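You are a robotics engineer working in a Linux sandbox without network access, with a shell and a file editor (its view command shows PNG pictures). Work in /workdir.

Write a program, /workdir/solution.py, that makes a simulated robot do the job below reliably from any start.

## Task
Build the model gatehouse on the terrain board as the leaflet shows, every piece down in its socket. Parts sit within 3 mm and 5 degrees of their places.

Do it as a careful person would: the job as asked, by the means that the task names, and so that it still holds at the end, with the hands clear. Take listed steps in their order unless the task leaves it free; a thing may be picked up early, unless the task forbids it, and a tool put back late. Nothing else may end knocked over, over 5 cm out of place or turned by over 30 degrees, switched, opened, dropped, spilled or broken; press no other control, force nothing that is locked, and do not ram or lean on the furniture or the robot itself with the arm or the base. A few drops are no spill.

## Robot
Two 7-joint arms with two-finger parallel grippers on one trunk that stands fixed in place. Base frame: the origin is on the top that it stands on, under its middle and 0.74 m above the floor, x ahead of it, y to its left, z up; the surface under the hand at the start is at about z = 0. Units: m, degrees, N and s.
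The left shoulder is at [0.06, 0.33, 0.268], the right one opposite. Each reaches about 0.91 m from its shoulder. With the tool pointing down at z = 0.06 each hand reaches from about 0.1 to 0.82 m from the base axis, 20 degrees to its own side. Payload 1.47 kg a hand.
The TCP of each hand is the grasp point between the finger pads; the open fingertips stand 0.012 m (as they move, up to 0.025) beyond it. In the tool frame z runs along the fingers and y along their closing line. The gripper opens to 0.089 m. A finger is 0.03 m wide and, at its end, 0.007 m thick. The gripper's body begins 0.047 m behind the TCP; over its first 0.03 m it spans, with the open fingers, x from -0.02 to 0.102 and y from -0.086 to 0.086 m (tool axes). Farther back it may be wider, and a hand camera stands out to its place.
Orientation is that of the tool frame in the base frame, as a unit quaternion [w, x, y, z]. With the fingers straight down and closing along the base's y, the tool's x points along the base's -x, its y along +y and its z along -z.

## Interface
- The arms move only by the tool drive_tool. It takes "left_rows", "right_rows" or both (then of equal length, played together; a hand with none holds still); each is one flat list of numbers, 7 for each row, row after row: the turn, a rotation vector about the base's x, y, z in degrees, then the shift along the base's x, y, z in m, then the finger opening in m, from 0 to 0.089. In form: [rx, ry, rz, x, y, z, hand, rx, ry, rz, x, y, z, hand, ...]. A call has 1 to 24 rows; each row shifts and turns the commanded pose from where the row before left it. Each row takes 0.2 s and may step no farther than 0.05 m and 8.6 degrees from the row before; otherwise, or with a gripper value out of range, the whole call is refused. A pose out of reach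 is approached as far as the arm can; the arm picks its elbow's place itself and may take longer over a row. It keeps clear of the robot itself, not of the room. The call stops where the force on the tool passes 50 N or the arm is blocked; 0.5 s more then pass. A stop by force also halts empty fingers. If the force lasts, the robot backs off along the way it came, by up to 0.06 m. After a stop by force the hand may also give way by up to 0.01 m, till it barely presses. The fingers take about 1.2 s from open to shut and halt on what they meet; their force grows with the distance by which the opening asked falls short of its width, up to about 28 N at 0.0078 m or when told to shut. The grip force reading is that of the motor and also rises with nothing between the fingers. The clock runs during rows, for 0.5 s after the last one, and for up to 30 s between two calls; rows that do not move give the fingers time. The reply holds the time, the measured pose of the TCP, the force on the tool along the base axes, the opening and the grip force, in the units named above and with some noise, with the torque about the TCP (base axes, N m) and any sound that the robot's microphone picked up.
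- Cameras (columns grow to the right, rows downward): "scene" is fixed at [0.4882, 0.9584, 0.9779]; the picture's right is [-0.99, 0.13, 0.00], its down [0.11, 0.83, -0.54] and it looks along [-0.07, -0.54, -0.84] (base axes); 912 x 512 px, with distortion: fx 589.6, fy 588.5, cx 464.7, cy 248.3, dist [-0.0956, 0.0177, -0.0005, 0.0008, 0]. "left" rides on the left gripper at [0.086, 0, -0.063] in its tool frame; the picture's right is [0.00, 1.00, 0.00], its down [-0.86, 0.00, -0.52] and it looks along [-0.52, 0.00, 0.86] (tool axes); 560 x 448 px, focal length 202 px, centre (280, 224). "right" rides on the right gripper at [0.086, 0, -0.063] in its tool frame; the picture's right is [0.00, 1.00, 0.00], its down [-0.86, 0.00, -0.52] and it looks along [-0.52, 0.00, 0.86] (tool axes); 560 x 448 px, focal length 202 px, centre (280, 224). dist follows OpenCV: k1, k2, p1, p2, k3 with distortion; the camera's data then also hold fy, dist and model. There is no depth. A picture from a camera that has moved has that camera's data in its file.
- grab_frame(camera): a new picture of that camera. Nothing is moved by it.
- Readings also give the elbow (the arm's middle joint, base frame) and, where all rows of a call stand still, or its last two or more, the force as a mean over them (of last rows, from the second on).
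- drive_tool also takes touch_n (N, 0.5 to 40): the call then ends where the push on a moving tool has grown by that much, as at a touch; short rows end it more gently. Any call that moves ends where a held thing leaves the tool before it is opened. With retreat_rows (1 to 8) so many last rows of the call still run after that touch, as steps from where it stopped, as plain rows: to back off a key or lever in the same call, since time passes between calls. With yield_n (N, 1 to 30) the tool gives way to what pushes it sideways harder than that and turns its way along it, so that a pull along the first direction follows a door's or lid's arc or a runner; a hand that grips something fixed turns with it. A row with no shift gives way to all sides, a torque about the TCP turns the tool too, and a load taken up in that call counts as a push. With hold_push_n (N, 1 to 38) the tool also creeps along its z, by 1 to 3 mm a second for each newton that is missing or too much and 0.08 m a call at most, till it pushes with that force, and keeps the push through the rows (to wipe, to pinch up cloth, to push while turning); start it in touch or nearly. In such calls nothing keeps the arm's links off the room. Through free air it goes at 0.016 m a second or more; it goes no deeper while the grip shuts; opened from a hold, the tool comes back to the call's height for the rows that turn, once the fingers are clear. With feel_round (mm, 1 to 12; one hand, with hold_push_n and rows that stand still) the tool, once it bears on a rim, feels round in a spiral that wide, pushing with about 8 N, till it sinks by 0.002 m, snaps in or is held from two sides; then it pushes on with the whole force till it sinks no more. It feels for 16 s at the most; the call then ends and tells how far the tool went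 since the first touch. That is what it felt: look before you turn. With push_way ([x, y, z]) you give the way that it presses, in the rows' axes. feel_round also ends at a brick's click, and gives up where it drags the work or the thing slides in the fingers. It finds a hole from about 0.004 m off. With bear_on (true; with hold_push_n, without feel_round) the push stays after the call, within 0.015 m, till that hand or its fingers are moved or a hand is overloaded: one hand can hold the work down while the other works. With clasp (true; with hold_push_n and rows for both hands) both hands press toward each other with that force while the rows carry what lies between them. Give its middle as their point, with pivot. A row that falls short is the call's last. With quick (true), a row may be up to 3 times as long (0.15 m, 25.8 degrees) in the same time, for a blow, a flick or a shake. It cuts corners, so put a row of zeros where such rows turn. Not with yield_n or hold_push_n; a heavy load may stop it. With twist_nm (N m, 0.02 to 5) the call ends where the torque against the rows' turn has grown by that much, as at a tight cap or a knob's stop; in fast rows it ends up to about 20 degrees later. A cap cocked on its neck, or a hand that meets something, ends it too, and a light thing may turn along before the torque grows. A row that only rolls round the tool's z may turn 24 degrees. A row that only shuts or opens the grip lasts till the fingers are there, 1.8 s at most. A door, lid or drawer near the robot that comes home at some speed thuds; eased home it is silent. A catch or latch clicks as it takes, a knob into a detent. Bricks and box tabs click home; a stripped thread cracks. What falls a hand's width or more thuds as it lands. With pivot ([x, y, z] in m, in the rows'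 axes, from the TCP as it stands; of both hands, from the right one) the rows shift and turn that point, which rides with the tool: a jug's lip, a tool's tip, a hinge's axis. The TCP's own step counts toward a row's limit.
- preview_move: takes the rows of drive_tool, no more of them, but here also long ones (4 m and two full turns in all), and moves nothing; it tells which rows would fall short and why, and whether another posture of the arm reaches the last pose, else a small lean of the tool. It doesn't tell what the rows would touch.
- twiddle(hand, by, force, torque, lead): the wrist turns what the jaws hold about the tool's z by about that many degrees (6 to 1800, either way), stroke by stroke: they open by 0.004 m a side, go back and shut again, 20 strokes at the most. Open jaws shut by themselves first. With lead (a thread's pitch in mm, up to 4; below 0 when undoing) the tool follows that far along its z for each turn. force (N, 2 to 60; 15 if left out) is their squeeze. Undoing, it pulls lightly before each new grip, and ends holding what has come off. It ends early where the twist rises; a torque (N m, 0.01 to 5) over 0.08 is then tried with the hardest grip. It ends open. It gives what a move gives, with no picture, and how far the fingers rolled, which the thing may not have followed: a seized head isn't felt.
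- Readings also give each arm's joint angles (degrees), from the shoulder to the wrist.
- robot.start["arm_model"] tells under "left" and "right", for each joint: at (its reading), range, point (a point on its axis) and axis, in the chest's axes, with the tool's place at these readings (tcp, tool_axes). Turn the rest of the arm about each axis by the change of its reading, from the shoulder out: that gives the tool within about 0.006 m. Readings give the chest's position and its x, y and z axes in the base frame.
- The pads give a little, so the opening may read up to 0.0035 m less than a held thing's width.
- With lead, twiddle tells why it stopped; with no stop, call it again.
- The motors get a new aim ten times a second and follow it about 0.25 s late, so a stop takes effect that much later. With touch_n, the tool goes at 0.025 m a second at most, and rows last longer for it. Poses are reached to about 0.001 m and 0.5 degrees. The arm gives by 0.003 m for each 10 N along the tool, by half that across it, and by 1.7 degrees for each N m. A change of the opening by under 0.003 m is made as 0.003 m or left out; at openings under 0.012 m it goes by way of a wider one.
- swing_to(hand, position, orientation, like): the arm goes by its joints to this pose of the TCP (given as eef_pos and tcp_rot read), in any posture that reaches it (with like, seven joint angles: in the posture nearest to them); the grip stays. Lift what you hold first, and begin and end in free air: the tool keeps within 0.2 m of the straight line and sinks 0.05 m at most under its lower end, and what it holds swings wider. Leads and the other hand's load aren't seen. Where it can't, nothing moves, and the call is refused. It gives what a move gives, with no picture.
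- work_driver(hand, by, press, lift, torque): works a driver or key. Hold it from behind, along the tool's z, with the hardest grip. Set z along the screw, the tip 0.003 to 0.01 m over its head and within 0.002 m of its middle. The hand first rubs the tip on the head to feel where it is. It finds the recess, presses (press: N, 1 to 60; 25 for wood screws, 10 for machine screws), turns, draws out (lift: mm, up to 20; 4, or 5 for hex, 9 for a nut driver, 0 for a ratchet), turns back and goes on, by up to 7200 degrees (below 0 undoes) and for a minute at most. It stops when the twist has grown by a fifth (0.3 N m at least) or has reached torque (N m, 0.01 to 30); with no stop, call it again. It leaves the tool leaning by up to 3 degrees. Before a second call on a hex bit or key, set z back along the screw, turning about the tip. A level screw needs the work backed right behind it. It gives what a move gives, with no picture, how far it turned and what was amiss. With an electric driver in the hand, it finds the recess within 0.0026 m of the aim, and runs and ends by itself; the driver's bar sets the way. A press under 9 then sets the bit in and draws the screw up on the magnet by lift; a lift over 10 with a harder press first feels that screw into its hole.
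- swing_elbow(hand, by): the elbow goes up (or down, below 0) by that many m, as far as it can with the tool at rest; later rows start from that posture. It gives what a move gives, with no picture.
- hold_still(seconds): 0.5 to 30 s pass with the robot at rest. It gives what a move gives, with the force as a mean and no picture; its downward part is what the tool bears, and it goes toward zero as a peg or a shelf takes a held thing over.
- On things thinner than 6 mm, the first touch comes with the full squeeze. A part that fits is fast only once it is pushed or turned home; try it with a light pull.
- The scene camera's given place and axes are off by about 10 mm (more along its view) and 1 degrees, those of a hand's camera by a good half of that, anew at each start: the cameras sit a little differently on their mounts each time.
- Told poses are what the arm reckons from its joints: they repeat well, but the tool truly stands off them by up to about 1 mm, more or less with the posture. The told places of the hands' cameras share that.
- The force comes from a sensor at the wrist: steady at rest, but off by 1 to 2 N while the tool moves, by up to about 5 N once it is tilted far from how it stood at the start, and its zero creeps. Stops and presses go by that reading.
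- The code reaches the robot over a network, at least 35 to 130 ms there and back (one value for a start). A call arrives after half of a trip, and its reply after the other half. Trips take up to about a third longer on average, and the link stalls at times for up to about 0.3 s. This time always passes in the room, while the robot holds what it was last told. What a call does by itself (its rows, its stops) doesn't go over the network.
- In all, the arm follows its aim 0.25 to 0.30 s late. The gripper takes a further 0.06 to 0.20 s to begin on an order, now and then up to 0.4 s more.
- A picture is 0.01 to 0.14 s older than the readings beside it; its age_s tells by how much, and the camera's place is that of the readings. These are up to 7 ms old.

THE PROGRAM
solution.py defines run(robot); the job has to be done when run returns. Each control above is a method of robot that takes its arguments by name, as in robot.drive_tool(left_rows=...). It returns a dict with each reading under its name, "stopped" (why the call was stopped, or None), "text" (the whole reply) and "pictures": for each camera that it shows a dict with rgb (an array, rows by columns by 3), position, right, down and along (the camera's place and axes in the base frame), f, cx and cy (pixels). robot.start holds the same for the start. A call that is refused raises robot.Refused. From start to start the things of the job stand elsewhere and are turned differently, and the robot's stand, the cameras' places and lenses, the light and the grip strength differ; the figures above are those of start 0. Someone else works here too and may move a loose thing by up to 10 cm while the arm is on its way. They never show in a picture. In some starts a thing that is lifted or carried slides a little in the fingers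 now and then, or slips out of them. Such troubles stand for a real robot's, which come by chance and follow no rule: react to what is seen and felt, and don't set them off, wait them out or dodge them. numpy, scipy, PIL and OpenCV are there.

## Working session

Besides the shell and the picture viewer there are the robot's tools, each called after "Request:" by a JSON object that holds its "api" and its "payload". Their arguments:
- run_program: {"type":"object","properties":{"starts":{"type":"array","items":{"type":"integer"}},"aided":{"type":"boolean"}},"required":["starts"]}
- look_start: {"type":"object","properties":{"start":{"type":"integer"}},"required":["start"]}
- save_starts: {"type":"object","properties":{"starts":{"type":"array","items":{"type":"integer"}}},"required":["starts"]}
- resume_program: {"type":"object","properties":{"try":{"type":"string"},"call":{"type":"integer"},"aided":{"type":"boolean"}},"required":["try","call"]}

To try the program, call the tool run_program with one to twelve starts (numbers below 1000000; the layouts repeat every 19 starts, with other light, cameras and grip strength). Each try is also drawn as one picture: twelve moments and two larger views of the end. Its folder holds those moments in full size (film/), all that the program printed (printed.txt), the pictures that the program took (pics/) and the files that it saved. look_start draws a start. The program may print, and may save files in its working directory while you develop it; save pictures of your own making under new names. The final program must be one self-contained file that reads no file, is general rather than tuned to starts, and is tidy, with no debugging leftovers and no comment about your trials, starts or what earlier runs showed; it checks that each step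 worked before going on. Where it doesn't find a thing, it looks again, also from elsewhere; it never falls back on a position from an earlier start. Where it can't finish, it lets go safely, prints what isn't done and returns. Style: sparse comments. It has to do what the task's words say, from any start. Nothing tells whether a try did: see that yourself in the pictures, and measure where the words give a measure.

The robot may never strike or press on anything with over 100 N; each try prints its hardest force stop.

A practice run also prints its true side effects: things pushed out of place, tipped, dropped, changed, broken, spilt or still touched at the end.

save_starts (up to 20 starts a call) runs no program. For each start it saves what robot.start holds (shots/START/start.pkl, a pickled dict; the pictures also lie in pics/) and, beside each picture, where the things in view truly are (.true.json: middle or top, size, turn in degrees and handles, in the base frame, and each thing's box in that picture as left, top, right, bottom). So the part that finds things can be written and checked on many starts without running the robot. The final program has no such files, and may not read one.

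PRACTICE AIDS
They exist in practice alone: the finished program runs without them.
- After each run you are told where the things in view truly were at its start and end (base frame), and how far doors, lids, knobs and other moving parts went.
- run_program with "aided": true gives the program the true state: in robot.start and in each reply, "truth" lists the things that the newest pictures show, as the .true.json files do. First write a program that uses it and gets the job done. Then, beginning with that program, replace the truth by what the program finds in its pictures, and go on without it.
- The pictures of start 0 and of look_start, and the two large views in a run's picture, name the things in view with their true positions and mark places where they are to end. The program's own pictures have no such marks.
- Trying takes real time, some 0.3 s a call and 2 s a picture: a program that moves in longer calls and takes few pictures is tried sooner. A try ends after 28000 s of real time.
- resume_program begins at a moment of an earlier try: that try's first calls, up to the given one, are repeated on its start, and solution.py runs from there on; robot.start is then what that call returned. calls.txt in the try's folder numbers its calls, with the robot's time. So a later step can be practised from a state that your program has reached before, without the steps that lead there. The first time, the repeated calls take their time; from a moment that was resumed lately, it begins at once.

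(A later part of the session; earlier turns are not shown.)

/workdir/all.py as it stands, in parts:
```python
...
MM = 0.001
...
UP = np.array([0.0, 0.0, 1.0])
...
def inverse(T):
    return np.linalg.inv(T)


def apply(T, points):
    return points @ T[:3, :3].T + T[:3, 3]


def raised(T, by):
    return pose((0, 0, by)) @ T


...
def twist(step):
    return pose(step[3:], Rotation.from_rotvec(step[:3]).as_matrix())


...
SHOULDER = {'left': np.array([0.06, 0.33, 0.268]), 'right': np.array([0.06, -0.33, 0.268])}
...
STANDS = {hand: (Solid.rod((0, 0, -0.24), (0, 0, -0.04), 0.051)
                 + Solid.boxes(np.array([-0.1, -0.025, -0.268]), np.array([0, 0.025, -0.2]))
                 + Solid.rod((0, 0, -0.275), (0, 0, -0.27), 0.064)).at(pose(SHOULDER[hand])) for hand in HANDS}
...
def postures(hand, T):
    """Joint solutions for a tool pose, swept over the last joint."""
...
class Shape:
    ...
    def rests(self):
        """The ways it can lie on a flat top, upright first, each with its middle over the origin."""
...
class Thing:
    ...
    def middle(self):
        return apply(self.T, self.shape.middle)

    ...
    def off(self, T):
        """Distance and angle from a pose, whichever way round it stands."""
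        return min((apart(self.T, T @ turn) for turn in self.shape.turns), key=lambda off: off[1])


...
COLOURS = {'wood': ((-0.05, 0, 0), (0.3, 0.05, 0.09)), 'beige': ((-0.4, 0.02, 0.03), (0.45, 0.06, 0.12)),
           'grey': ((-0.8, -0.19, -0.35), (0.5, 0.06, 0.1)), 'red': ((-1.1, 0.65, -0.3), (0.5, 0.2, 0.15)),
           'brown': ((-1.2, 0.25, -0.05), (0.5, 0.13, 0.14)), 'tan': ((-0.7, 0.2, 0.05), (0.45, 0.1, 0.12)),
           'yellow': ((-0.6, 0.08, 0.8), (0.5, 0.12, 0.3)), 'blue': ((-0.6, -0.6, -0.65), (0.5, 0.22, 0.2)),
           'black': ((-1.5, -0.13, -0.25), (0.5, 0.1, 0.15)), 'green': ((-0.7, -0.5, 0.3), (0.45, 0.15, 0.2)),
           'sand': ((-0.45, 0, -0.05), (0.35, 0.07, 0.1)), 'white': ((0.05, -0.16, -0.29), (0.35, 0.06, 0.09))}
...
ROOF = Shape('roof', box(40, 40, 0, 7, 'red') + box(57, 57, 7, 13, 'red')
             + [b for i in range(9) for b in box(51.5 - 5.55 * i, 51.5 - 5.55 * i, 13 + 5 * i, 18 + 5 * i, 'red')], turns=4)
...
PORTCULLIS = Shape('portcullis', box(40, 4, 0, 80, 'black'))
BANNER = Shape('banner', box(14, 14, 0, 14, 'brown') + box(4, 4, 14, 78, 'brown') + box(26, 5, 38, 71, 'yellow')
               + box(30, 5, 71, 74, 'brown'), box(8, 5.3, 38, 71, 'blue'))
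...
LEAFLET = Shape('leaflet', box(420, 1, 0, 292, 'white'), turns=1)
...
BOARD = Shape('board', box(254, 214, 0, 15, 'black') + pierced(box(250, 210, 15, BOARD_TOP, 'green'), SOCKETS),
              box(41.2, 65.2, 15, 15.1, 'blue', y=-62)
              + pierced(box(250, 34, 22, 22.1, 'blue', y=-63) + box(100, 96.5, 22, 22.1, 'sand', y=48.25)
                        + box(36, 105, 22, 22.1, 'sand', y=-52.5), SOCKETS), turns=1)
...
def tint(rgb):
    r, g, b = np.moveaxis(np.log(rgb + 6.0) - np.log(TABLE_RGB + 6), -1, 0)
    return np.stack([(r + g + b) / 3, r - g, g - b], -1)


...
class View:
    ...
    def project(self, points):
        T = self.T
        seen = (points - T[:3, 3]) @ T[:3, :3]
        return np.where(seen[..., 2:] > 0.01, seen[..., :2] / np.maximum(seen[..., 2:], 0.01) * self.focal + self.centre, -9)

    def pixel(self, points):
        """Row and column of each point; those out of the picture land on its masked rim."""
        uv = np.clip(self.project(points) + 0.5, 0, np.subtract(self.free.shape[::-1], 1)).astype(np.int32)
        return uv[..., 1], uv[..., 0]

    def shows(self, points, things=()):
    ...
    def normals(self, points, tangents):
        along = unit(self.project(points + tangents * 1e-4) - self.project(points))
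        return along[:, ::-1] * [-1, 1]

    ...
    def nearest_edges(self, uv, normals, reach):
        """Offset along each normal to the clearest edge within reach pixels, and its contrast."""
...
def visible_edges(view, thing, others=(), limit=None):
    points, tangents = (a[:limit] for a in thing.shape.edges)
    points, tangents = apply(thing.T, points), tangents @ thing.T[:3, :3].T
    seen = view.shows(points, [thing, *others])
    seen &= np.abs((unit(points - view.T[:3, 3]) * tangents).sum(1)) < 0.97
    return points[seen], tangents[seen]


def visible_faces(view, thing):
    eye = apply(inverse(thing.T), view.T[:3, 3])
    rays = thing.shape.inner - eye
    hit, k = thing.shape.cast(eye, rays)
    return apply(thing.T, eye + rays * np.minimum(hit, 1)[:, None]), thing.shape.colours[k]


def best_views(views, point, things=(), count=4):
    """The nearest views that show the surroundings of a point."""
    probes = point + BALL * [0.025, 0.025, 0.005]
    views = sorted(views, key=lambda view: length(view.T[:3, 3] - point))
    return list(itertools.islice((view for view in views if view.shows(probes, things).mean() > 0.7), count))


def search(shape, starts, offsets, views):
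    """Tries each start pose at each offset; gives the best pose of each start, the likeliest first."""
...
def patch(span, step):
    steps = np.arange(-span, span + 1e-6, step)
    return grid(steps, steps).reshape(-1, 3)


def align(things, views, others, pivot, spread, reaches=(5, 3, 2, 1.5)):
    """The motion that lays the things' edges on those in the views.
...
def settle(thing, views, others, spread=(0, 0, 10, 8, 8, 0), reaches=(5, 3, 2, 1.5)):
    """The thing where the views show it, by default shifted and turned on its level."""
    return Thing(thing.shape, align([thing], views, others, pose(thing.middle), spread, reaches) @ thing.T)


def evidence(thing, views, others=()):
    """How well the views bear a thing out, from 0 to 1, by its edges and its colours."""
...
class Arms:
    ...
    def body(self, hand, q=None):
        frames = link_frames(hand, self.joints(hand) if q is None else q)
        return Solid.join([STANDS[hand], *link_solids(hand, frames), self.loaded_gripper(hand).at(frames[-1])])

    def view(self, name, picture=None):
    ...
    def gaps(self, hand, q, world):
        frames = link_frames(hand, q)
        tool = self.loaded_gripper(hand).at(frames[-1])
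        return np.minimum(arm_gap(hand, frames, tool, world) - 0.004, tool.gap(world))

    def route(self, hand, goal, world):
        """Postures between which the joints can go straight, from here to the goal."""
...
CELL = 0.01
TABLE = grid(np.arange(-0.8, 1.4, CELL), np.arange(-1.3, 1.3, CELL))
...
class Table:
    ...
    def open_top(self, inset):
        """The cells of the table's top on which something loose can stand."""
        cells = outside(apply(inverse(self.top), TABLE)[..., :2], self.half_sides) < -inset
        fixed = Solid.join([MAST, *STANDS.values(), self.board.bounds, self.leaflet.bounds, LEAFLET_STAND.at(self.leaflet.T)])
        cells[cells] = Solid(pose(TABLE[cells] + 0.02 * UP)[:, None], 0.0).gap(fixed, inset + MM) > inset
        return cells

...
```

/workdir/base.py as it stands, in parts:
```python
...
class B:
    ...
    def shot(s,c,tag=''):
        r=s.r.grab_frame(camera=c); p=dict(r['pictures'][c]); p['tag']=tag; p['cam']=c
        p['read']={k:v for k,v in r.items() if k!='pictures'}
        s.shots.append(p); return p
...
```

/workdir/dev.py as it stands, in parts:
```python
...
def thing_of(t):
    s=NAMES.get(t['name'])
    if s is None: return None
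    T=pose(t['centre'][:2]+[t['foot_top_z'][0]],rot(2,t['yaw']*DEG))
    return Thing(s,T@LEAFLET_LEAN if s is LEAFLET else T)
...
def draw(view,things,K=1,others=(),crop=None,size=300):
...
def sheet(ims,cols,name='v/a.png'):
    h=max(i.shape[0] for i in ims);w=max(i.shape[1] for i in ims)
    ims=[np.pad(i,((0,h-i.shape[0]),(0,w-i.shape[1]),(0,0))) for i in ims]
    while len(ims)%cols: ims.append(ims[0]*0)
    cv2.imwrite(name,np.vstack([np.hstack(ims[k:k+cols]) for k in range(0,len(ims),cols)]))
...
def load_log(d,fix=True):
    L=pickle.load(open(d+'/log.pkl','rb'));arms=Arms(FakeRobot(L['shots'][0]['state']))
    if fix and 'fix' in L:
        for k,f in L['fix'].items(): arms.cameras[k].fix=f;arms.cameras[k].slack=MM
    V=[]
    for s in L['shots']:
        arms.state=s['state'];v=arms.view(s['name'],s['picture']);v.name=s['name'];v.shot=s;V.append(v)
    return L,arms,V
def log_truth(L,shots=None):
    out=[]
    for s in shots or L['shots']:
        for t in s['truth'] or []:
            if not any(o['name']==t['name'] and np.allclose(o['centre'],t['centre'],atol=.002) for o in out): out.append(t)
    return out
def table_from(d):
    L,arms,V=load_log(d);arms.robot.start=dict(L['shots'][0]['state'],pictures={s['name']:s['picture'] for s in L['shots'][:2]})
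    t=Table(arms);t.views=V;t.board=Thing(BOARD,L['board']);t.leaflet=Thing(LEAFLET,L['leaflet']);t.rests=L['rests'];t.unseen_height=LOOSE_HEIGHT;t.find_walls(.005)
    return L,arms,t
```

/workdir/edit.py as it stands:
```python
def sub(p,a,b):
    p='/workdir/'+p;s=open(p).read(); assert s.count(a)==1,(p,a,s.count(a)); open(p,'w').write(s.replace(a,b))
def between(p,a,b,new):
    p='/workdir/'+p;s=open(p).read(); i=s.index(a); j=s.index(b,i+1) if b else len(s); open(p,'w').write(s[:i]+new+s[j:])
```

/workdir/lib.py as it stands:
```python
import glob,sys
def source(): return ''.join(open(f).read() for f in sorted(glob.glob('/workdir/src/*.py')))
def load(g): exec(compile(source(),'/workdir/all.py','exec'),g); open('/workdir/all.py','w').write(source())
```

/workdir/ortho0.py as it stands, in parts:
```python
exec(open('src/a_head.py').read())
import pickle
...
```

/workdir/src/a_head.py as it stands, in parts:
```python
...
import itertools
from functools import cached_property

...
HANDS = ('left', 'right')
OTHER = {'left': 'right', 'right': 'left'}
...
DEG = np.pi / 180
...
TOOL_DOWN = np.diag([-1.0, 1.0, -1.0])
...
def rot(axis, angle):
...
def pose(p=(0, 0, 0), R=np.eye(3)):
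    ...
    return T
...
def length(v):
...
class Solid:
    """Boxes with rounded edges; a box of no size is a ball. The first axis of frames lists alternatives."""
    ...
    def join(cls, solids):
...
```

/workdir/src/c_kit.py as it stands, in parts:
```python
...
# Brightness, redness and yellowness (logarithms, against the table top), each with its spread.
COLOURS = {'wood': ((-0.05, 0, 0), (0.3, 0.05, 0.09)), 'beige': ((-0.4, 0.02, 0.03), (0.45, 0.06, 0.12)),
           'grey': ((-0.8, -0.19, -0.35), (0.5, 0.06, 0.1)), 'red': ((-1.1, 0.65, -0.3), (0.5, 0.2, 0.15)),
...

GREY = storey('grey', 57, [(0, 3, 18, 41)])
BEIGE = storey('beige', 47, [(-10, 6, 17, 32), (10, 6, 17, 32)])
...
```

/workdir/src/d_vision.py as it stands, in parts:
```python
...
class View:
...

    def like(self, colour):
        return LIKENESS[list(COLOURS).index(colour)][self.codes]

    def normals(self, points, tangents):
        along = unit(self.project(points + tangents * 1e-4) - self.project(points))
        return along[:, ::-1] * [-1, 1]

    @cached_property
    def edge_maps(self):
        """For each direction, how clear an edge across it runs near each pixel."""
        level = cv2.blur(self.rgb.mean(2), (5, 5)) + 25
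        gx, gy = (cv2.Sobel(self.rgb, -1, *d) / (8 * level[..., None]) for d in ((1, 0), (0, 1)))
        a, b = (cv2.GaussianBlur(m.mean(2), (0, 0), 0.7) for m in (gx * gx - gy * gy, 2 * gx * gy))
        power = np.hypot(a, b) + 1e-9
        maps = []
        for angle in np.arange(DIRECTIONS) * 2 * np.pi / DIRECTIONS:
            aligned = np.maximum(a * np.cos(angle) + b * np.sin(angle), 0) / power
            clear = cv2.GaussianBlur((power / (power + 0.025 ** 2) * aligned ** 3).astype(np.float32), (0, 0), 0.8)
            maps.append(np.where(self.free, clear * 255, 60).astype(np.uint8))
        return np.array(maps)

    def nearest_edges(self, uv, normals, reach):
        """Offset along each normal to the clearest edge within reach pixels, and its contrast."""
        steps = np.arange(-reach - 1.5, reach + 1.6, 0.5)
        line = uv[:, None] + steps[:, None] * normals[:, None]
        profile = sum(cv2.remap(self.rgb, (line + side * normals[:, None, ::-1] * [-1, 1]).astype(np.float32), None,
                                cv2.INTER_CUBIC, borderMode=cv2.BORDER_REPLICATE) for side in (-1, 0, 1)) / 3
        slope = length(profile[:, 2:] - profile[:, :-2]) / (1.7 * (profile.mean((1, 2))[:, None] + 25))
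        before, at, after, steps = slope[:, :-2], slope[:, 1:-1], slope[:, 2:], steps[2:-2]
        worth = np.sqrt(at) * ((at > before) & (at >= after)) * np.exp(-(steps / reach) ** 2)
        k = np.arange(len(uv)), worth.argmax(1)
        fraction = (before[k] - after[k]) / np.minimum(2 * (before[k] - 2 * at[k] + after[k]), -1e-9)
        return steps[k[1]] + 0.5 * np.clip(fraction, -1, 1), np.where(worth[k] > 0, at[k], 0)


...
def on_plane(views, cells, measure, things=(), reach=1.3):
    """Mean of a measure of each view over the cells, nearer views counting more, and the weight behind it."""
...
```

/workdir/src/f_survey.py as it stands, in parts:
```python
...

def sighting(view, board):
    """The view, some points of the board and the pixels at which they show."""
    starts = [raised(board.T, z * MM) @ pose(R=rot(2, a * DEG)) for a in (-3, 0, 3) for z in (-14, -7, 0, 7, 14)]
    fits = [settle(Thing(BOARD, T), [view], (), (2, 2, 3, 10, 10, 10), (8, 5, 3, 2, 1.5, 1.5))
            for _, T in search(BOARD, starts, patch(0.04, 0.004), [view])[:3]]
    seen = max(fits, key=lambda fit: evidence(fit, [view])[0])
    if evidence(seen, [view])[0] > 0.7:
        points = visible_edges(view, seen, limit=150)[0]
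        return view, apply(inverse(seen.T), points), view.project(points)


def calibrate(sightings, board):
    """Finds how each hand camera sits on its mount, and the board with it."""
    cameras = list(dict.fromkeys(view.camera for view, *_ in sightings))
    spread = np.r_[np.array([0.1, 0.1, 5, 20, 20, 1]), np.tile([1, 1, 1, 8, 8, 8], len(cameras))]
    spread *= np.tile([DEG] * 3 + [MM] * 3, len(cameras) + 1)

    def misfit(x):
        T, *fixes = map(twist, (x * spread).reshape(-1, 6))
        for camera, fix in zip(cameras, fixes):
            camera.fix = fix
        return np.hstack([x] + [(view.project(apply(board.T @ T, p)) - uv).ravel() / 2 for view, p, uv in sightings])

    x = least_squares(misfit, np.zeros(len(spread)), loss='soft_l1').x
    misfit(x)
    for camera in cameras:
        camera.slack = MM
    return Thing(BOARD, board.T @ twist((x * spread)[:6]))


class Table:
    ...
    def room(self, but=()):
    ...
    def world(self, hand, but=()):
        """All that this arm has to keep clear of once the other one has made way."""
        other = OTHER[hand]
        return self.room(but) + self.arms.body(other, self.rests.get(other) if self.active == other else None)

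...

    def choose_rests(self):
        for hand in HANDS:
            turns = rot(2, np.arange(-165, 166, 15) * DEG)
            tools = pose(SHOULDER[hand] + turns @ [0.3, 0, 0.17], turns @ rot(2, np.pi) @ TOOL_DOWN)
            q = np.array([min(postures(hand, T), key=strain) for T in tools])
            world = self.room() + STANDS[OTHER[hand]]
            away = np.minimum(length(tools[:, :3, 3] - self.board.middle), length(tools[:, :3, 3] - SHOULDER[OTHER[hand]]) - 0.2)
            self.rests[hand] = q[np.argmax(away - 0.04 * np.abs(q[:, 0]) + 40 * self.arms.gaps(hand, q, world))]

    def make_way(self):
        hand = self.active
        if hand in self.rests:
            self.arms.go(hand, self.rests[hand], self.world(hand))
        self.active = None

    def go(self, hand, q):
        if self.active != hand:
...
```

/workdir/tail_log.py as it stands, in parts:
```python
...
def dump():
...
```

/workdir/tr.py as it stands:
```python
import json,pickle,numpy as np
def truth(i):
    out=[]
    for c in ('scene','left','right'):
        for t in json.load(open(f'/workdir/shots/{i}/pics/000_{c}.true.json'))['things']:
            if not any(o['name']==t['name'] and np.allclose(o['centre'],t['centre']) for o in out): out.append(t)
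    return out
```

```bash
cd /workdir && python3 - <<'E'
from edit import *
between('src/f_survey.py','    def choose_rests','    def make_way','''    def choose_rests(self):
        """For each arm a posture in which it is out of the other one's way."""
        turns = np.tile(rot(2, np.arange(-165, 166, 15) * DEG), (2, 1, 1))
        offsets = np.repeat([[0.3, 0, 0.17], [0.3, 0, 0.3]], len(turns) // 2, 0)
        for hand in HANDS:
            tools = pose(SHOULDER[hand] + (turns @ offsets[..., None])[..., 0], turns @ rot(2, np.pi) @ TOOL_DOWN)
            q, spots = np.array([min(postures(hand, T), key=strain) for T in tools]), tools[:, :3, 3] * [1, 1, 0]
            world = self.room() + STANDS[OTHER[hand]]
            away = np.minimum(length(spots - self.board.middle), length(spots - SHOULDER[OTHER[hand]] * [1, 1, 0]) - 0.25)
            worth = np.minimum(away, 0.55) - 0.06 * np.abs(q[:, 0]) + 40 * self.arms.gaps(hand, q, world)
            for self.rests[hand] in q[np.argsort(-worth)]:
                with suppress(Trouble):
                    self.arms.route(hand, self.rests[hand], world)
                    break

''')
sub('src/a_head.py','from functools','from contextlib import suppress\nfrom functools')
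sub('src/f_survey.py','''        return self.room(but) + self.arms.body(other, self.rests.get(other) if self.active == other else None)''','''        body = self.arms.body(other, self.rests.get(other) if self.active == other else None)
        wary = 0.035 * (body.frames[0, :, 2, 3] > 0.24)
        return self.room(but) + Solid(body.frames, body.halves, body.pads + wary)''')
E
cat > t11.py <<'E'
from dev import *
import sys,collections
D=collections.defaultdict(list);TH={}
for d in sys.argv[1:]:
    L,arms,V=load_log(d);tr=log_truth(L);things=[t for t in map(thing_of,tr) if t]
    print(d,len(V),collections.Counter(t['name'] for t in tr).most_common(4),len(tr))
    for t in things:
        if t.shape is LEAFLET: continue
        others=[o for o in things if o is not t]
        vs=best_views(V,t.middle,[o for o in others if o.shape is LEAFLET],3)
        if not vs: print('noview',t.shape.name);continue
        f=settle(t,vs,others,(0,0,3,3,3,0),(3,2,1.5))
        e=evidence(f,vs,others)
        if e[0]<.55: print('  low',t.shape.name,np.round(e,2),t.middle.round(2));continue
        for v in vs:
            p,c=visible_faces(v,f);s=v.shows(p,others);ti=tint(v.rgb[v.pixel(p)])
            for k in set(c[s]): D[t.shape.name,list(COLOURS)[k]].append(ti[s&(c==k)])
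for k in sorted(D,key=lambda k:k[::-1]):
    a=np.vstack(D[k]);print(k,len(a),' | '.join(str(np.percentile(a[:,i],[8,50,92]).round(2)) for i in range(3)))
E
python3 t11.py runs/008_start* runs/007_start8
```

```text
runs/008_start0 27 [('beige tower storey', 3), ('grey tower storey', 2), ('curtain wall', 2), ('battlement', 1)] 19
runs/008_start1 29 [('beige tower storey', 3), ('grey tower storey', 2), ('curtain wall', 2), ('battlement', 1)] 19
  low roof [0.47 0.97] [ 0.25 -0.06  0.03]
runs/008_start10 28 [('beige tower storey', 3), ('grey tower storey', 2), ('curtain wall', 2), ('battlement', 1)] 19
  low roof [0.5  0.95] [-0.01  0.13  0.03]
runs/008_start11 32 [('beige tower storey', 3), ('grey tower storey', 2), ('curtain wall', 2), ('battlement', 1)] 18
  low roof [0.51 0.97] [0.52 0.16 0.03]
runs/008_start2 30 [('beige tower storey', 3), ('grey tower storey', 2), ('curtain wall', 2), ('battlement', 1)] 18
  low beige storey [0.54 0.97] [0.44 0.78 0.02]
  low beige storey [0.4  0.96] [0.13 0.22 0.02]
  low battlement [0.48 0.9 ] [0.14 0.5  0.01]
  low banner [0.45 0.61] [0.16 0.59 0.04]
  low roof [0.5  0.97] [ 0.3  -0.07  0.03]
  low gate arch [0.43 0.99] [0.59 0.68 0.03]
  low portcullis [0.53 0.74] [0.27 0.62 0.04]
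  low bridge [0.51 0.98] [0.49 0.38 0.01]
  low slotted block [0.51 0.89] [0.27 0.62 0.01]
runs/008_start3 29 [('beige tower storey', 3), ('grey tower storey', 2), ('curtain wall', 2), ('battlement', 1)] 19
  low roof [0.52 0.96] [ 0.19 -0.27  0.03]
runs/008_start4 31 [('beige tower storey', 3), ('grey tower storey', 2), ('curtain wall', 2), ('battlement', 1)] 19
  low roof [0.48 0.96] [ 0.58 -0.06  0.03]
runs/008_start5 29 [('beige tower storey', 3), ('grey tower storey', 2), ('curtain wall', 2), ('battlement', 1)] 18
  low beige storey [0.48 0.93] [0.36 0.1  0.02]
  low battlement [0.54 0.95] [0.34 0.52 0.01]
  low roof [0.48 0.98] [0.44 0.2  0.03]
  low gate arch [0.49 0.98] [0.32 0.75 0.03]
  low curtain wall [0.53 0.87] [0.33 0.03 0.03]
  low chest [0.51 0.79] [ 0.24 -0.15  0.01]
runs/008_start7 15 [('beige tower storey', 3), ('grey tower storey', 2), ('curtain wall', 2), ('battlement', 1)] 17
runs/008_start9 31 [('beige tower storey', 3), ('grey tower storey', 2), ('curtain wall', 2), ('battlement', 1)] 19
  low banner [0.47 0.65] [0.19 0.52 0.04]
  low roof [0.5  0.96] [0.4  0.05 0.03]
  low gate arch [0.47 0.97] [0.18 0.63 0.03]
  low curtain wall [0.54 0.83] [ 0.34 -0.14  0.03]
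  low bridge [0.46 0.98] [0.5  0.2  0.01]
runs/007_start8 31 [('beige tower storey', 3), ('grey tower storey', 2), ('curtain wall', 2), ('battlement', 1)] 18
  low roof [0.4  0.95] [ 0.36 -0.39  0.03]
('beige storey', 'beige') 5155 [-0.64 -0.16  0.07] | [-0.02 -0.    0.06] | [-0.05 -0.02  0.11]
('gate arch', 'beige') 1375 [-0.82 -0.26  0.09] | [-0.02  0.02  0.07] | [-0.05  0.    0.12]
('beige storey', 'black') 168 [-1.77 -1.34 -0.56] | [-0.02  0.04  0.1 ] | [-0.15  0.03  0.23]
('board', 'black') 647 [-1.37 -1.05 -0.71] | [-0.2  -0.12 -0.1 ] | [-0.31 -0.28 -0.12]
('grey storey', 'black') 55 [-1.53 -1.06 -0.5 ] | [-0.14 -0.1  -0.05] | [-0.3  -0.23 -0.12]
('portcullis', 'black') 1557 [-1.7  -1.19 -0.5 ] | [-0.09 -0.03  0.09] | [-0.27 -0.15 -0.01]
('banner', 'blue') 275 [-0.97 -0.65 -0.31] | [-0.49 -0.21  0.03] | [-0.78 -0.55 -0.1 ]
('board', 'blue') 1664 [-0.55 -0.39  0.02] | [-0.61 -0.49 -0.27] | [-0.56 -0.52 -0.38]
('banner', 'brown') 797 [-1.26 -0.84 -0.48] | [0.07 0.14 0.21] | [-0.15 -0.04  0.23]
('bridge', 'brown') 1587 [-1.31 -0.84 -0.59] | [0.13 0.16 0.21] | [-0.11 -0.07  0.03]
('chest', 'brown') 1353 [-1.44 -0.73 -0.37] | [0.1  0.18 0.27] | [-0.03  0.11  0.33]
('board', 'green') 2416 [-0.91 -0.47  0.05] | [-0.4  -0.32 -0.18] | [-0.18  0.15  0.33]
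('battlement', 'grey') 1601 [-0.94 -0.41 -0.2 ] | [-0.16 -0.15 -0.11] | [-0.36 -0.34 -0.27]
('curtain wall', 'grey') 3466 [-0.95 -0.52 -0.15] | [-0.15 -0.13 -0.07] | [-0.35 -0.31 -0.18]
('grey storey', 'grey') 3818 [-0.81 -0.35 -0.13] | [-0.16 -0.14 -0.09] | [-0.35 -0.32 -0.22]
('roof', 'red') 360 [-1.25 -0.79 -0.53] | [0.56 0.61 0.71] | [-0.19 -0.16 -0.07]
('board', 'sand') 1801 [-0.39 -0.24  0.15] | [-0.08 -0.    0.01] | [-0.21 -0.04  0.  ]
('slotted block', 'tan') 1371 [-1.12 -0.62 -0.27] | [0.07 0.13 0.19] | [-0.09  0.06  0.2 ]
('banner', 'yellow') 512 [-0.66 -0.42 -0.15] | [0.01 0.07 0.12] | [0.08 0.59 0.88]
('chest', 'yellow') 394 [-1.31 -0.56  0.14] | [-0.03  0.13  0.25] | [0.   0.24 0.56]
```

```bash
cd /workdir && cat > t12.py <<'E'
from dev import *
out=[]
for d in ['runs/008_start2','runs/008_start5','runs/008_start9','runs/008_start4']:
    L,arms,V=load_log(d);b=Thing(BOARD,L['board'])
    print(d,[{k:(np.round(v,2) if k!='rgb' else v.shape) for k,v in s['picture'].items() if k in('f','cx','cy','dist','age_s','fy')} for s in L['shots'][:2]],[round(s['picture']['age_s'],2) for s in L['shots'][8:14]])
    print([ (v.name[0],round(evidence(b,[v])[0],2)) for v in V[8:] if v.shows(b.middle[None])[0]])
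    out.append(draw(V[8],[b],1))
sheet(out,2)
E
python3 t12.py
```

```text
runs/008_start2 [{'f': np.float64(202.4), 'cx': np.float64(280.0), 'cy': np.float64(224.0), 'age_s': np.float64(0.03)}, {'f': np.float64(202.4), 'cx': np.float64(280.0), 'cy': np.float64(224.0), 'age_s': np.float64(0.03)}] [0.03, 0.03, 0.03, 0.02, 0.03, 0.05]
[('l', np.float64(0.55)), ('l', np.float64(0.84)), ('l', np.float64(0.8)), ('l', np.float64(0.88)), ('l', np.float64(0.63)), ('l', np.float64(0.67)), ('l', np.float64(0.34)), ('l', np.float64(0.35)), ('l', np.float64(0.25)), ('l', np.float64(0.38)), ('l', np.float64(0.39)), ('l', np.float64(0.19)), ('l', np.float64(0.33)), ('r', np.float64(0.76)), ('r', np.float64(0.77)), ('r', np.float64(0.71)), ('r', np.float64(0.58))]
runs/008_start5 [{'f': np.float64(202.4), 'cx': np.float64(280.0), 'cy': np.float64(224.0), 'age_s': np.float64(0.05)}, {'f': np.float64(202.4), 'cx': np.float64(280.0), 'cy': np.float64(224.0), 'age_s': np.float64(0.02)}] [0.03, 0.05, 0.03, 0.02, 0.04, 0.02]
[('l', np.float64(0.85)), ('l', np.float64(0.83)), ('l', np.float64(0.75)), ('l', np.float64(0.82)), ('l', np.float64(0.37)), ('l', np.float64(0.44)), ('l', np.float64(0.31)), ('l', np.float64(0.38)), ('r', np.float64(0.85)), ('r', np.float64(0.84)), ('r', np.float64(0.88)), ('r', np.float64(0.89))]
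runs/008_start9 [{'f': np.float64(202.4), 'cx': np.float64(280.0), 'cy': np.float64(224.0), 'age_s': np.float64(0.04)}, {'f': np.float64(202.4), 'cx': np.float64(280.0), 'cy': np.float64(224.0), 'age_s': np.float64(0.02)}] [0.02, 0.02, 0.04, 0.03, 0.01, 0.04]
[('l', np.float64(0.86)), ('l', np.float64(0.89)), ('l', np.float64(0.72)), ('l', np.float64(0.89)), ('l', np.float64(0.23)), ('l', np.float64(0.43)), ('l', np.float64(0.47)), ('r', np.float64(0.88)), ('r', np.float64(0.85)), ('r', np.float64(0.86)), ('r', np.float64(0.82))]
runs/008_start4 [{'f': np.float64(202.4), 'cx': np.float64(280.0), 'cy': np.float64(224.0), 'age_s': np.float64(0.09)}, {'f': np.float64(202.4), 'cx': np.float64(280.0), 'cy': np.float64(224.0), 'age_s': np.float64(0.1)}] [0.1, 0.11, 0.1, 0.09, 0.09, 0.11]
[('l', np.float64(0.88)), ('l', np.float64(0.9)), ('l', np.float64(0.88)), ('l', np.float64(0.93)), ('l', np.float64(0.61)), ('l', np.float64(0.6)), ('l', np.float64(0.73)), ('l', np.float64(0.66)), ('l', np.float64(0.48)), ('l', np.float64(0.64)), ('r', np.float64(0.88)), ('r', np.float64(0.91)), ('r', np.float64(0.87)), ('r', np.float64(0.85))]
```

View /workdir/v/a.png

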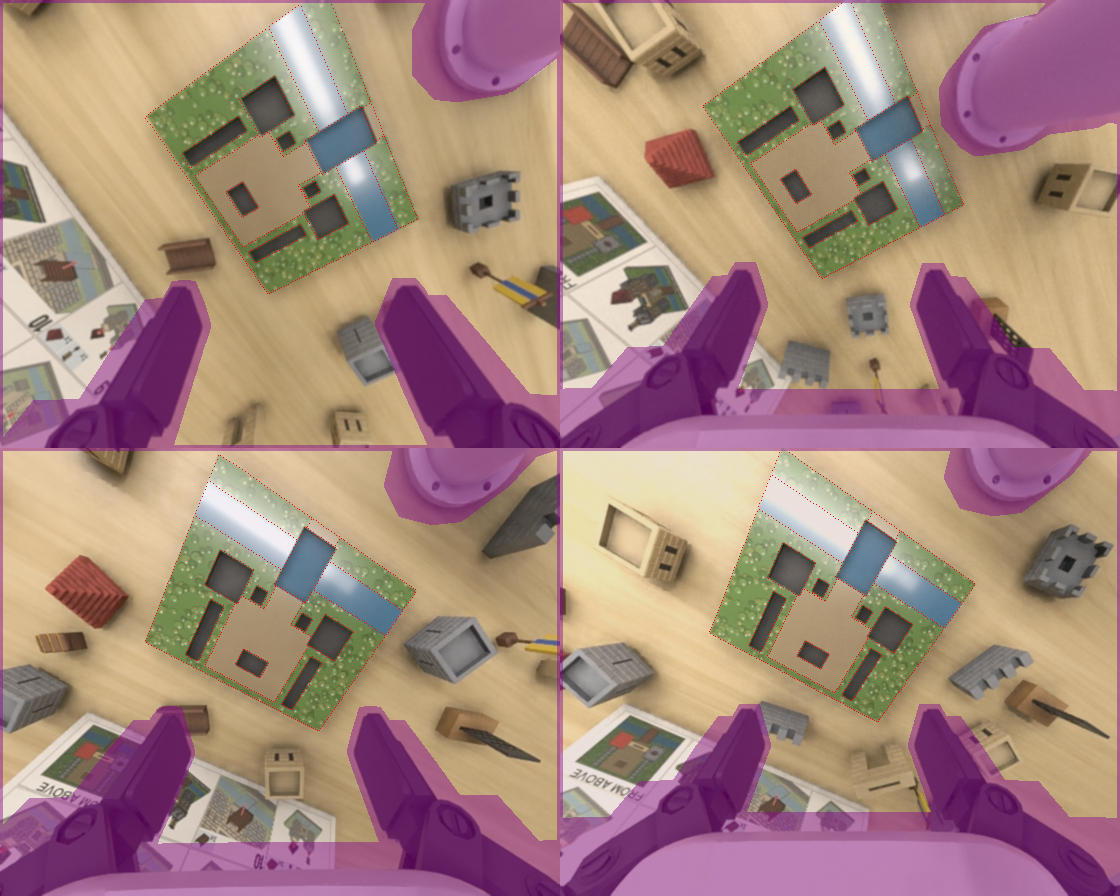

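```bash
cd /workdir && cat > t13.py <<'E'
from dev import *
import sys
def proj(v,P,x):
    T=v.told@v.camera.fix@twist(x[:6]);s=(P-T[:3,3])@T[:3,:3];n=s[:,:2]/s[:,2:];r2=(n**2).sum(1,keepdims=True)
    return n*(1+x[9]*r2)*v.focal*(1+x[6])+v.centre+x[7:9]*100
for d in sys.argv[1:]:
    L,arms,V=load_log(d);things=[t for t in map(thing_of,log_truth(L)) if t and t.shape not in (LEAFLET,ROOF,PORTCULLIS,BANNER)]
    for h in HANDS:
        vs=[v for v in V if v.name==h];E=[]
        for v in vs:
            e=[visible_edges(v,t,[o for o in things if o is not t],600 if t.shape is BOARD else 120) for t in things if length(t.middle-v.T[:3,3])<.5]
            if e and sum(len(a[0]) for a in e)>100:E.append((v,np.vstack([a[0] for a in e]),np.vstack([a[1] for a in e])))
        for free in ([0,1,2,3,4,5],[0,1,2,3,4,5,6,7,8,9]):
            x=np.zeros(10)
            for reach in (5,4,3,2,2):
                M=[]
                for v,p,t in E:
                    uv=proj(v,p,x);n=v.normals(p,t);o,c=v.nearest_edges(uv,n,reach);M.append((uv+n*o[:,None],n,c*c/(c*c+.03**2)))
                def res(y):
                    z=x.copy();z[free]=y
                    return np.hstack([((proj(v,p,z)-uv)*n).sum(1)*w for (v,p,t),(uv,n,w) in zip(E,M)])
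                r=least_squares(res,x[free],loss='cauchy',f_scale=reach*.3,x_scale=.01);x[free]=r.x
            print(d[-8:],h,len(E),'med',np.median(np.abs(r.fun)).round(3),'rot',np.degrees(x[:3]).round(2),'mm',(x[3:6]*1000).round(1),'f%',(x[6]*100).round(2),'c',(x[7:9]*100).round(1),'k1',x[9].round(4))
E
python3 t13.py runs/008_start{2,5,9,4,0}
```

```text
8_start2 left 20 med 0.568 rot [ 0.19  0.05 -0.58] mm [0.2 0.5 1.8] f% 0.0 c [0. 0.] k1 0.0
8_start2 left 20 med 0.529 rot [ 0.21 -0.05 -0.55] mm [ 1.2 -0.9 -1.3] f% 1.04 c [ 0.2 -1.1] k1 0.0015
8_start2 right 8 med 0.323 rot [-0.24  0.32 -0.51] mm [-0.7 -1.1 -0.5] f% 0.0 c [0. 0.] k1 0.0
8_start2 right 8 med 0.316 rot [-0.26  0.33 -0.5 ] mm [-0.7 -0.8 -0.9] f% 0.01 c [-0.   0.3] k1 0.0015
8_start5 left 18 med 0.444 rot [ 0.11 -0.44  0.38] mm [1.4 0.9 0.1] f% 0.0 c [0. 0.] k1 0.0
8_start5 left 18 med 0.425 rot [ 0.08 -0.49  0.4 ] mm [0.6 1.1 0.5] f% -0.2 c [-0.9  0.3] k1 -0.0003
8_start5 right 9 med 0.454 rot [-0.05 -0.11  0.52] mm [ 0.4 -0.3 -0.8] f% 0.0 c [0. 0.] k1 0.0
8_start5 right 9 med 0.431 rot [ 0.08 -0.07  0.51] mm [ 1.2 -1.2  0.3] f% -0.41 c [ 0.9 -1.2] k1 0.0009
8_start9 left 17 med 0.335 rot [-0.31 -0.34  0.55] mm [ 0.8 -1.2 -0.8] f% 0.0 c [0. 0.] k1 0.0
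8_start9 left 17 med 0.33 rot [-0.21 -0.33  0.55] mm [ 0.6 -1.3  0.2] f% -0.39 c [-0.1 -0.4] k1 -0.0
8_start9 right 11 med 0.41 rot [-0.12 -0.58  0.38] mm [ 1.9 -0.9  0.4] f% 0.0 c [0. 0.] k1 0.0
8_start9 right 11 med 0.399 rot [-0.14 -0.53  0.39] mm [ 2.5 -0.5 -1.3] f% 0.56 c [0.6 0.3] k1 0.0003
8_start4 left 19 med 0.319 rot [ 0.09  0.08 -0.1 ] mm [-0.3  0.5 -0. ] f% 0.0 c [0. 0.] k1 0.0
8_start4 left 19 med 0.319 rot [ 0.11  0.07 -0.1 ] mm [-0.6  0.4  0. ] f% 0.02 c [-0.3 -0.1] k1 -0.0002
8_start4 right 10 med 0.33 rot [ 0.    0.08 -0.05] mm [-0.4  0.1  0.1] f% 0.0 c [0. 0.] k1 0.0
8_start4 right 10 med 0.33 rot [-0.08  0.09 -0.05] mm [-0.4  0.3 -0. ] f% 0.0 c [0.  0.5] k1 -0.0002
8_start0 left 19 med 0.419 rot [-0.01 -0.08  0.16] mm [ 0.3  0.1 -0.1] f% 0.0 c [0. 0.] k1 0.0
8_start0 left 19 med 0.416 rot [ 0.1  -0.05  0.16] mm [ 0.3 -0.3  0.6] f% -0.31 c [ 0.2 -0.8] k1 0.0004
8_start0 right 3 med 0.374 rot [-0.27 -0.15  0.11] mm [ 0.7 -1.4 -1.1] f% 0.0 c [0. 0.] k1 0.0
8_start0 right 3 med 0.333 rot [-0.45 -0.1   0.12] mm [ 0.7  0.9 -5.4] f% 1.3 c [0.2 2.3] k1 0.0023
```

```bash
cd /workdir && python3 - <<'E'
from edit import *
between('src/f_survey.py','def sighting(','def calibrate(','''def sighting(view, board):
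    """The view, some points of the board and the pixels at which they show."""
    if view.shows(apply(board.T, BOARD.inner)).mean() < 0.5 or length(view.T[:3, 3] - board.middle) > 0.55:
        return None
    starts = [board.T]
    if view.camera.slack > MM:
        starts = [raised(board.T, z * MM) @ pose(R=rot(2, a * DEG)) for a in (-3, 0, 3) for z in (-14, -7, 0, 7, 14)]
        starts = [T for _, T in search(BOARD, starts, patch(0.04, 0.004), [view])[:3]]
    fits = [settle(Thing(BOARD, T), [view], (), (2, 2, 3, 10, 10, 10), (8, 5, 3, 2, 1.5, 1.5)) for T in starts]
    seen = max(fits, key=lambda fit: evidence(fit, [view])[0])
    if evidence(seen, [view])[0] > 0.68:
        points = visible_edges(view, seen, limit=150)[0]
        return view, apply(inverse(seen.T), points), view.project(points)


''')
E
cat > t10.py <<'E'
from dev import *
import sys
for d in sys.argv[1:]:
    L,arms,V=load_log(d);t0=time.time();board=Thing(BOARD,L['board'])
    S=list(filter(None,[sighting(v,board) for v in V]))
    b=calibrate(S,board)
    res=[np.sqrt(((v.project(apply(b.T,p))-uv)**2).sum(1).mean()).round(1) for v,p,uv in S]
    tb=[t for t in log_truth(L) if t['name']=='terrain board']
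    print(d[-9:],''.join(s[0].name[0] for s in S),np.array(res),'z',(b.T[2,3]*1000).round(2),[np.round(np.array(b.off(thing_of(t).T))*[1000,57],2) for t in tb],round(time.time()-t0,1))
    L['fix']={k:c.fix for k,c in arms.cameras.items()};L['board']=b.T;pickle.dump(L,open(d+'/log.pkl','wb'))
E
python3 t10.py runs/008_start* runs/007_start8; python3 t13.py runs/008_start{2,5,9} | grep 'f% 0.0 '
```

```text
08_start0 llllllllllrr [0.4 0.3 0.4 0.3 0.2 0.5 0.2 0.2 0.3 0.4 0.2 0.3] z -0.06 [array([0.65, 0.11])] 0.6
08_start1 rrrrllllrrrr [0.2 0.4 0.4 0.3 0.1 0.5 0.2 0.5 0.3 0.2 0.3 0.2] z -1.09 [array([1.12, 0.14])] 0.6
8_start10 llllrrllllllrrrrrr [0.2 0.2 0.9 0.3 0.3 0.2 0.3 0.2 0.5 0.3 0.3 0.4 0.1 0.2 0.2 0.4 0.2 0.1] z -0.38 [array([0.7 , 0.04])] 0.8
8_start11 lrlllrrrllllrrrr [0.2 0.1 0.2 0.4 0.3 0.2 0.3 0.2 0.2 0.3 0.3 0.3 0.1 0.5 0.4 0.4] z -0.65 [array([0.66, 0.05])] 0.8
08_start2 rrrlllllllllllrrrr [0.4 0.3 0.6 1.2 0.8 0.7 0.7 1.3 0.6 0.9 2.  0.4 0.8 1.9 1.  0.8 1.1 1. ] z 1.06 [array([1.23, 0.07])] 0.8
08_start3 lrrrrllllllllrrrrr [0.3 0.4 0.5 0.5 0.5 0.4 0.6 0.4 0.8 0.4 0.7 0.8 0.2 0.2 0.3 0.4 0.4 0.3] z -0.3 [array([0.61, 0.12])] 0.8
08_start4 lrlrrlllllllrrrr [0.2 0.2 0.2 0.3 0.2 0.1 0.3 0.1 0.1 0.4 0.3 0.5 0.3 0.2 0.3 0.3] z -0.28 [array([0.48, 0.06])] 0.7
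08_start5 rrlllllllrrrr [0.1 0.1 0.2 0.3 0.5 0.3 0.3 0.3 0.2 0.6 0.5 0.4 0.1] z -0.58 [array([1.03, 0.04])] 0.5
08_start7 lrllrrrllll [0.1 0.2 0.2 0.3 0.2 0.3 0.5 0.2 0.2 0.3 0.2] z 0.46 [array([0.83, 0.16])] 0.5
08_start9 rrrrllllllllrrrr [0.4 0.3 0.5 0.4 0.6 0.5 0.9 0.4 0.6 0.8 0.3 0.3 0.5 0.6 0.4 0.7] z -0.37 [array([0.54, 0.06])] 0.7
07_start8 rrrrllllrrrrr [0.3 0.3 0.4 0.3 0.3 0.2 0.2 0.3 0.1 0.4 0.2 0.1 0.3] z -0.62 [array([0.82, 0.11])] 0.6
8_start2 left 20 med 0.569 rot [-0.13  0.1   0.05] mm [-0.7 -1.5  1.9] f% 0.0 c [0. 0.] k1 0.0
8_start2 right 8 med 0.325 rot [-0.24 -0.04  0.18] mm [ 0.1 -1.9  0.6] f% 0.0 c [0. 0.] k1 0.0
8_start5 left 18 med 0.444 rot [ 0.11 -0.08 -0.01] mm [ 0.4  1.  -0.2] f% 0.0 c [0. 0.] k1 0.0
8_start5 right 9 med 0.456 rot [ 0.03 -0.04 -0.02] mm [ 0.7  0.1 -1. ] f% 0.0 c [0. 0.] k1 0.0
8_start9 left 17 med 0.337 rot [ 0.04 -0.01  0.01] mm [ 0.   0.  -0.4] f% 0.0 c [0. 0.] k1 0.0
8_start9 right 11 med 0.41 rot [-0.   -0.03  0.08] mm [-0.  -0.  -0.1] f% 0.0 c [0. 0.] k1 0.0
```

```bash
cd /workdir && cat > t14.py <<'E'
from dev import *
import sys
L,arms,V=load_log(sys.argv[1]);things=[t for t in map(thing_of,log_truth(L)) if t and t.shape not in (LEAFLET,ROOF,PORTCULLIS,BANNER)]
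for k,v in enumerate(V):
    near=[t for t in things if length(t.middle-v.T[:3,3])<.5 and v.shows(t.middle[None])[0]]
    if len(near)<3: continue
    M=align(near,[v],(),v.T,(2,2,2,10,10,10),(8,5,3,2,1.5));D=inverse(v.T)@inverse(M)@v.T
    print(k,v.name,len(near),Rotation.from_matrix(D[:3,:3]).as_rotvec(degrees=True).round(2),(D[:3,3]*1000).round(1),np.round(v.shot['state'][v.name+'_joint angles']).astype(int))
E
python3 t14.py runs/008_start2
```

```text
0 left 3 [-0.62  0.45 -0.03] [-1.7 -3.9 -0.5] [-87 -15  -2 114  -1  82  92]
1 right 5 [-0.1  -0.19  0.11] [ 0.5 -1.2  0.3] [  41   17    5   92   -2   70 -134]
2 left 3 [-0.34  0.16 -0.14] [-0.6 -1.9  0.8] [-89 -14   0 109   0  86 120]
5 right 3 [-0.19 -0.07  0.15] [-0.5 -2.2  0.2] [  41   19    5   69   -2   92 -120]
6 right 3 [ 0.69 -0.61 -0.07] [4.  5.1 1.6] [42 19  4 69 -1 92 -1]
7 right 3 [-0.01  0.31  0.49] [-2.6 -0.6  0.1] [ 41  19   5  69  -2  92 120]
8 left 5 [-0.1  -0.23 -0.19] [-0.6 -0.2  0.4] [ -35  -23   14  144   15   71 -150]
9 left 4 [-0.05  0.51  0.23] [-1.5 -1.5  0.3] [-20 -23  11 149  10  68  14]
10 left 5 [-0.08  0.53  0.17] [-1.3 -1.4  0.1] [ -9 -21  -1 142   5  74  18]
11 left 4 [-0.1   0.51  0.22] [-1.4 -1.5  0.3] [ -6 -23  -3 149   5  68  19]
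12 left 4 [-0.56  0.31  0.14] [-0.8 -1.6  0.8] [-18 -52 -10 158   8  72  94]
13 left 6 [0.18 0.34 0.07] [-1.5 -0.6  0.2] [ -1 -28  14 142  -5  76 -48]
14 left 4 [ 0.35  0.17 -0.07] [-2.6  1.2  1. ] [-57   9  -1 112  18  59 -97]
15 left 4 [0.19 0.4  0.05] [-3.  -0.3 -0.7] [-30  11   8 113  -6  41  12]
16 left 5 [ 0.16 -0.03 -0.13] [-1.8 -0.4 -0. ] [  48  -41    1  157   17   67 -108]
17 left 3 [-0.27 -0.18 -0.09] [-1.2 -0.3  1.6] [-88 -51  -4 160 -10  84 152]
19 left 5 [ 0.06  0.06 -0.23] [-2.8 -0.6  0.2] [ 21  -7 -16 144  35  19 -57]
21 left 6 [-0.43  0.16 -0.05] [-0.9 -2.3  1. ] [-26  -5 -14 128 -17  64 119]
22 left 4 [-0.51 -0.03  0.03] [-0.4 -3.6  2. ] [ 47  33  -5  84 -28  73 113]
23 left 3 [ 0.16 -0.08 -0.12] [-1.4  1.  -0. ] [ -20   15   -4  112   38   57 -106]
24 left 3 [-0.09  0.49  0.03] [-1.5 -1.8  0.1] [ 52 -32  11 150   6  62  28]
26 right 7 [-0.42 -0.12  0.2 ] [ 0.2 -2.9  0.6] [ 62  31   6  86   4  50 -26]
27 right 5 [-0.1  -0.07  0.19] [ 0.4 -1.3  0.5] [ 67  42   1  72   6  52 155]
28 right 6 [-0.18 -0.01  0.16] [ 0.4 -1.4  0.7] [ 65  44  -2  62  15  67 118]
29 right 6 [-0.36  0.06  0.21] [-0.8 -2.2  0.6] [69 58  4 40 -3 82 11]
```

```bash
cd /workdir && python3 - <<'E'
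from edit import *
between('src/c_kit.py',"COLOURS = {","GREY = storey","""COLOURS = {'wood': ((-0.05, 0, 0), (0.3, 0.05, 0.09)), 'beige': ((-0.28, 0.015, 0.02), (0.37, 0.045, 0.08)),
           'grey': ((-0.52, -0.14, -0.3), (0.4, 0.04, 0.07)), 'red': ((-0.85, 0.62, -0.14), (0.4, 0.13, 0.11)),
           'brown': ((-0.9, 0.17, 0.02), (0.36, 0.055, 0.14)), 'tan': ((-0.68, 0.14, 0.06), (0.36, 0.05, 0.11)),
           'yellow': ((-0.45, 0.08, 0.58), (0.4, 0.08, 0.22)), 'blue': ((-0.45, -0.44, -0.53), (0.4, 0.16, 0.16)),
           'black': ((-1.28, -0.06, -0.18), (0.4, 0.08, 0.14)), 'green': ((-0.48, -0.35, 0.18), (0.4, 0.1, 0.2)),
           'sand': ((-0.22, -0.01, -0.06), (0.32, 0.05, 0.09)), 'white': ((0.05, -0.16, -0.29), (0.35, 0.06, 0.09))}

""")
sub('src/d_vision.py','''    def nearest_edges(''','''    @cached_property
    def clutter(self):
        """How unlike the bare table each pixel is, by its colour or by the edges round it."""
        edges = cv2.GaussianBlur(np.where(self.free, self.edge_maps.max(0), 0).astype(np.float32), (0, 0), 3) / 255
        return np.maximum(1 - self.like('wood'), np.clip(4 * edges - 0.4, 0, 1))

    def nearest_edges(''')
E
cat > t15.py <<'E'
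from dev import *
L,arms,t=table_from('runs/008_start2');V=t.views
m=t.open_top(.01);out=[]
for f,z in ((lambda v:v.clutter,.012),(lambda v:v.clutter*v.like('beige'),.025),(lambda v:v.clutter*v.like('brown'),.01)):
    t0=time.time();h,w=on_plane(V,TABLE+z*UP,f,[t.leaflet],reach=.55);print(time.time()-t0)
    im=cv2.applyColorMap((h*m*255).astype(np.uint8),cv2.COLORMAP_JET)[50:190,80:240];out.append(cv2.resize(im,None,fx=2.4,fy=2.4,interpolation=0))
    for x in log_truth(L): 
        c=(np.array(x['centre'])-TABLE[0,0])/CELL;cv2.putText(out[-1],x['name'][:2],(int((c[1]-80)*2.4)+6,int((c[0]-50)*2.4)),0,.35,(255,255,255))
out+=[cv2.resize((V[k].clutter*V[k].free*255).astype(np.uint8),None,fx=.68,fy=.68)[...,None].repeat(3,2) for k in (8,15,22)]
sheet(out,3)
E
python3 t15.py
```

```text
1.2677173614501953
0.08366131782531738
0.08319377899169922
```

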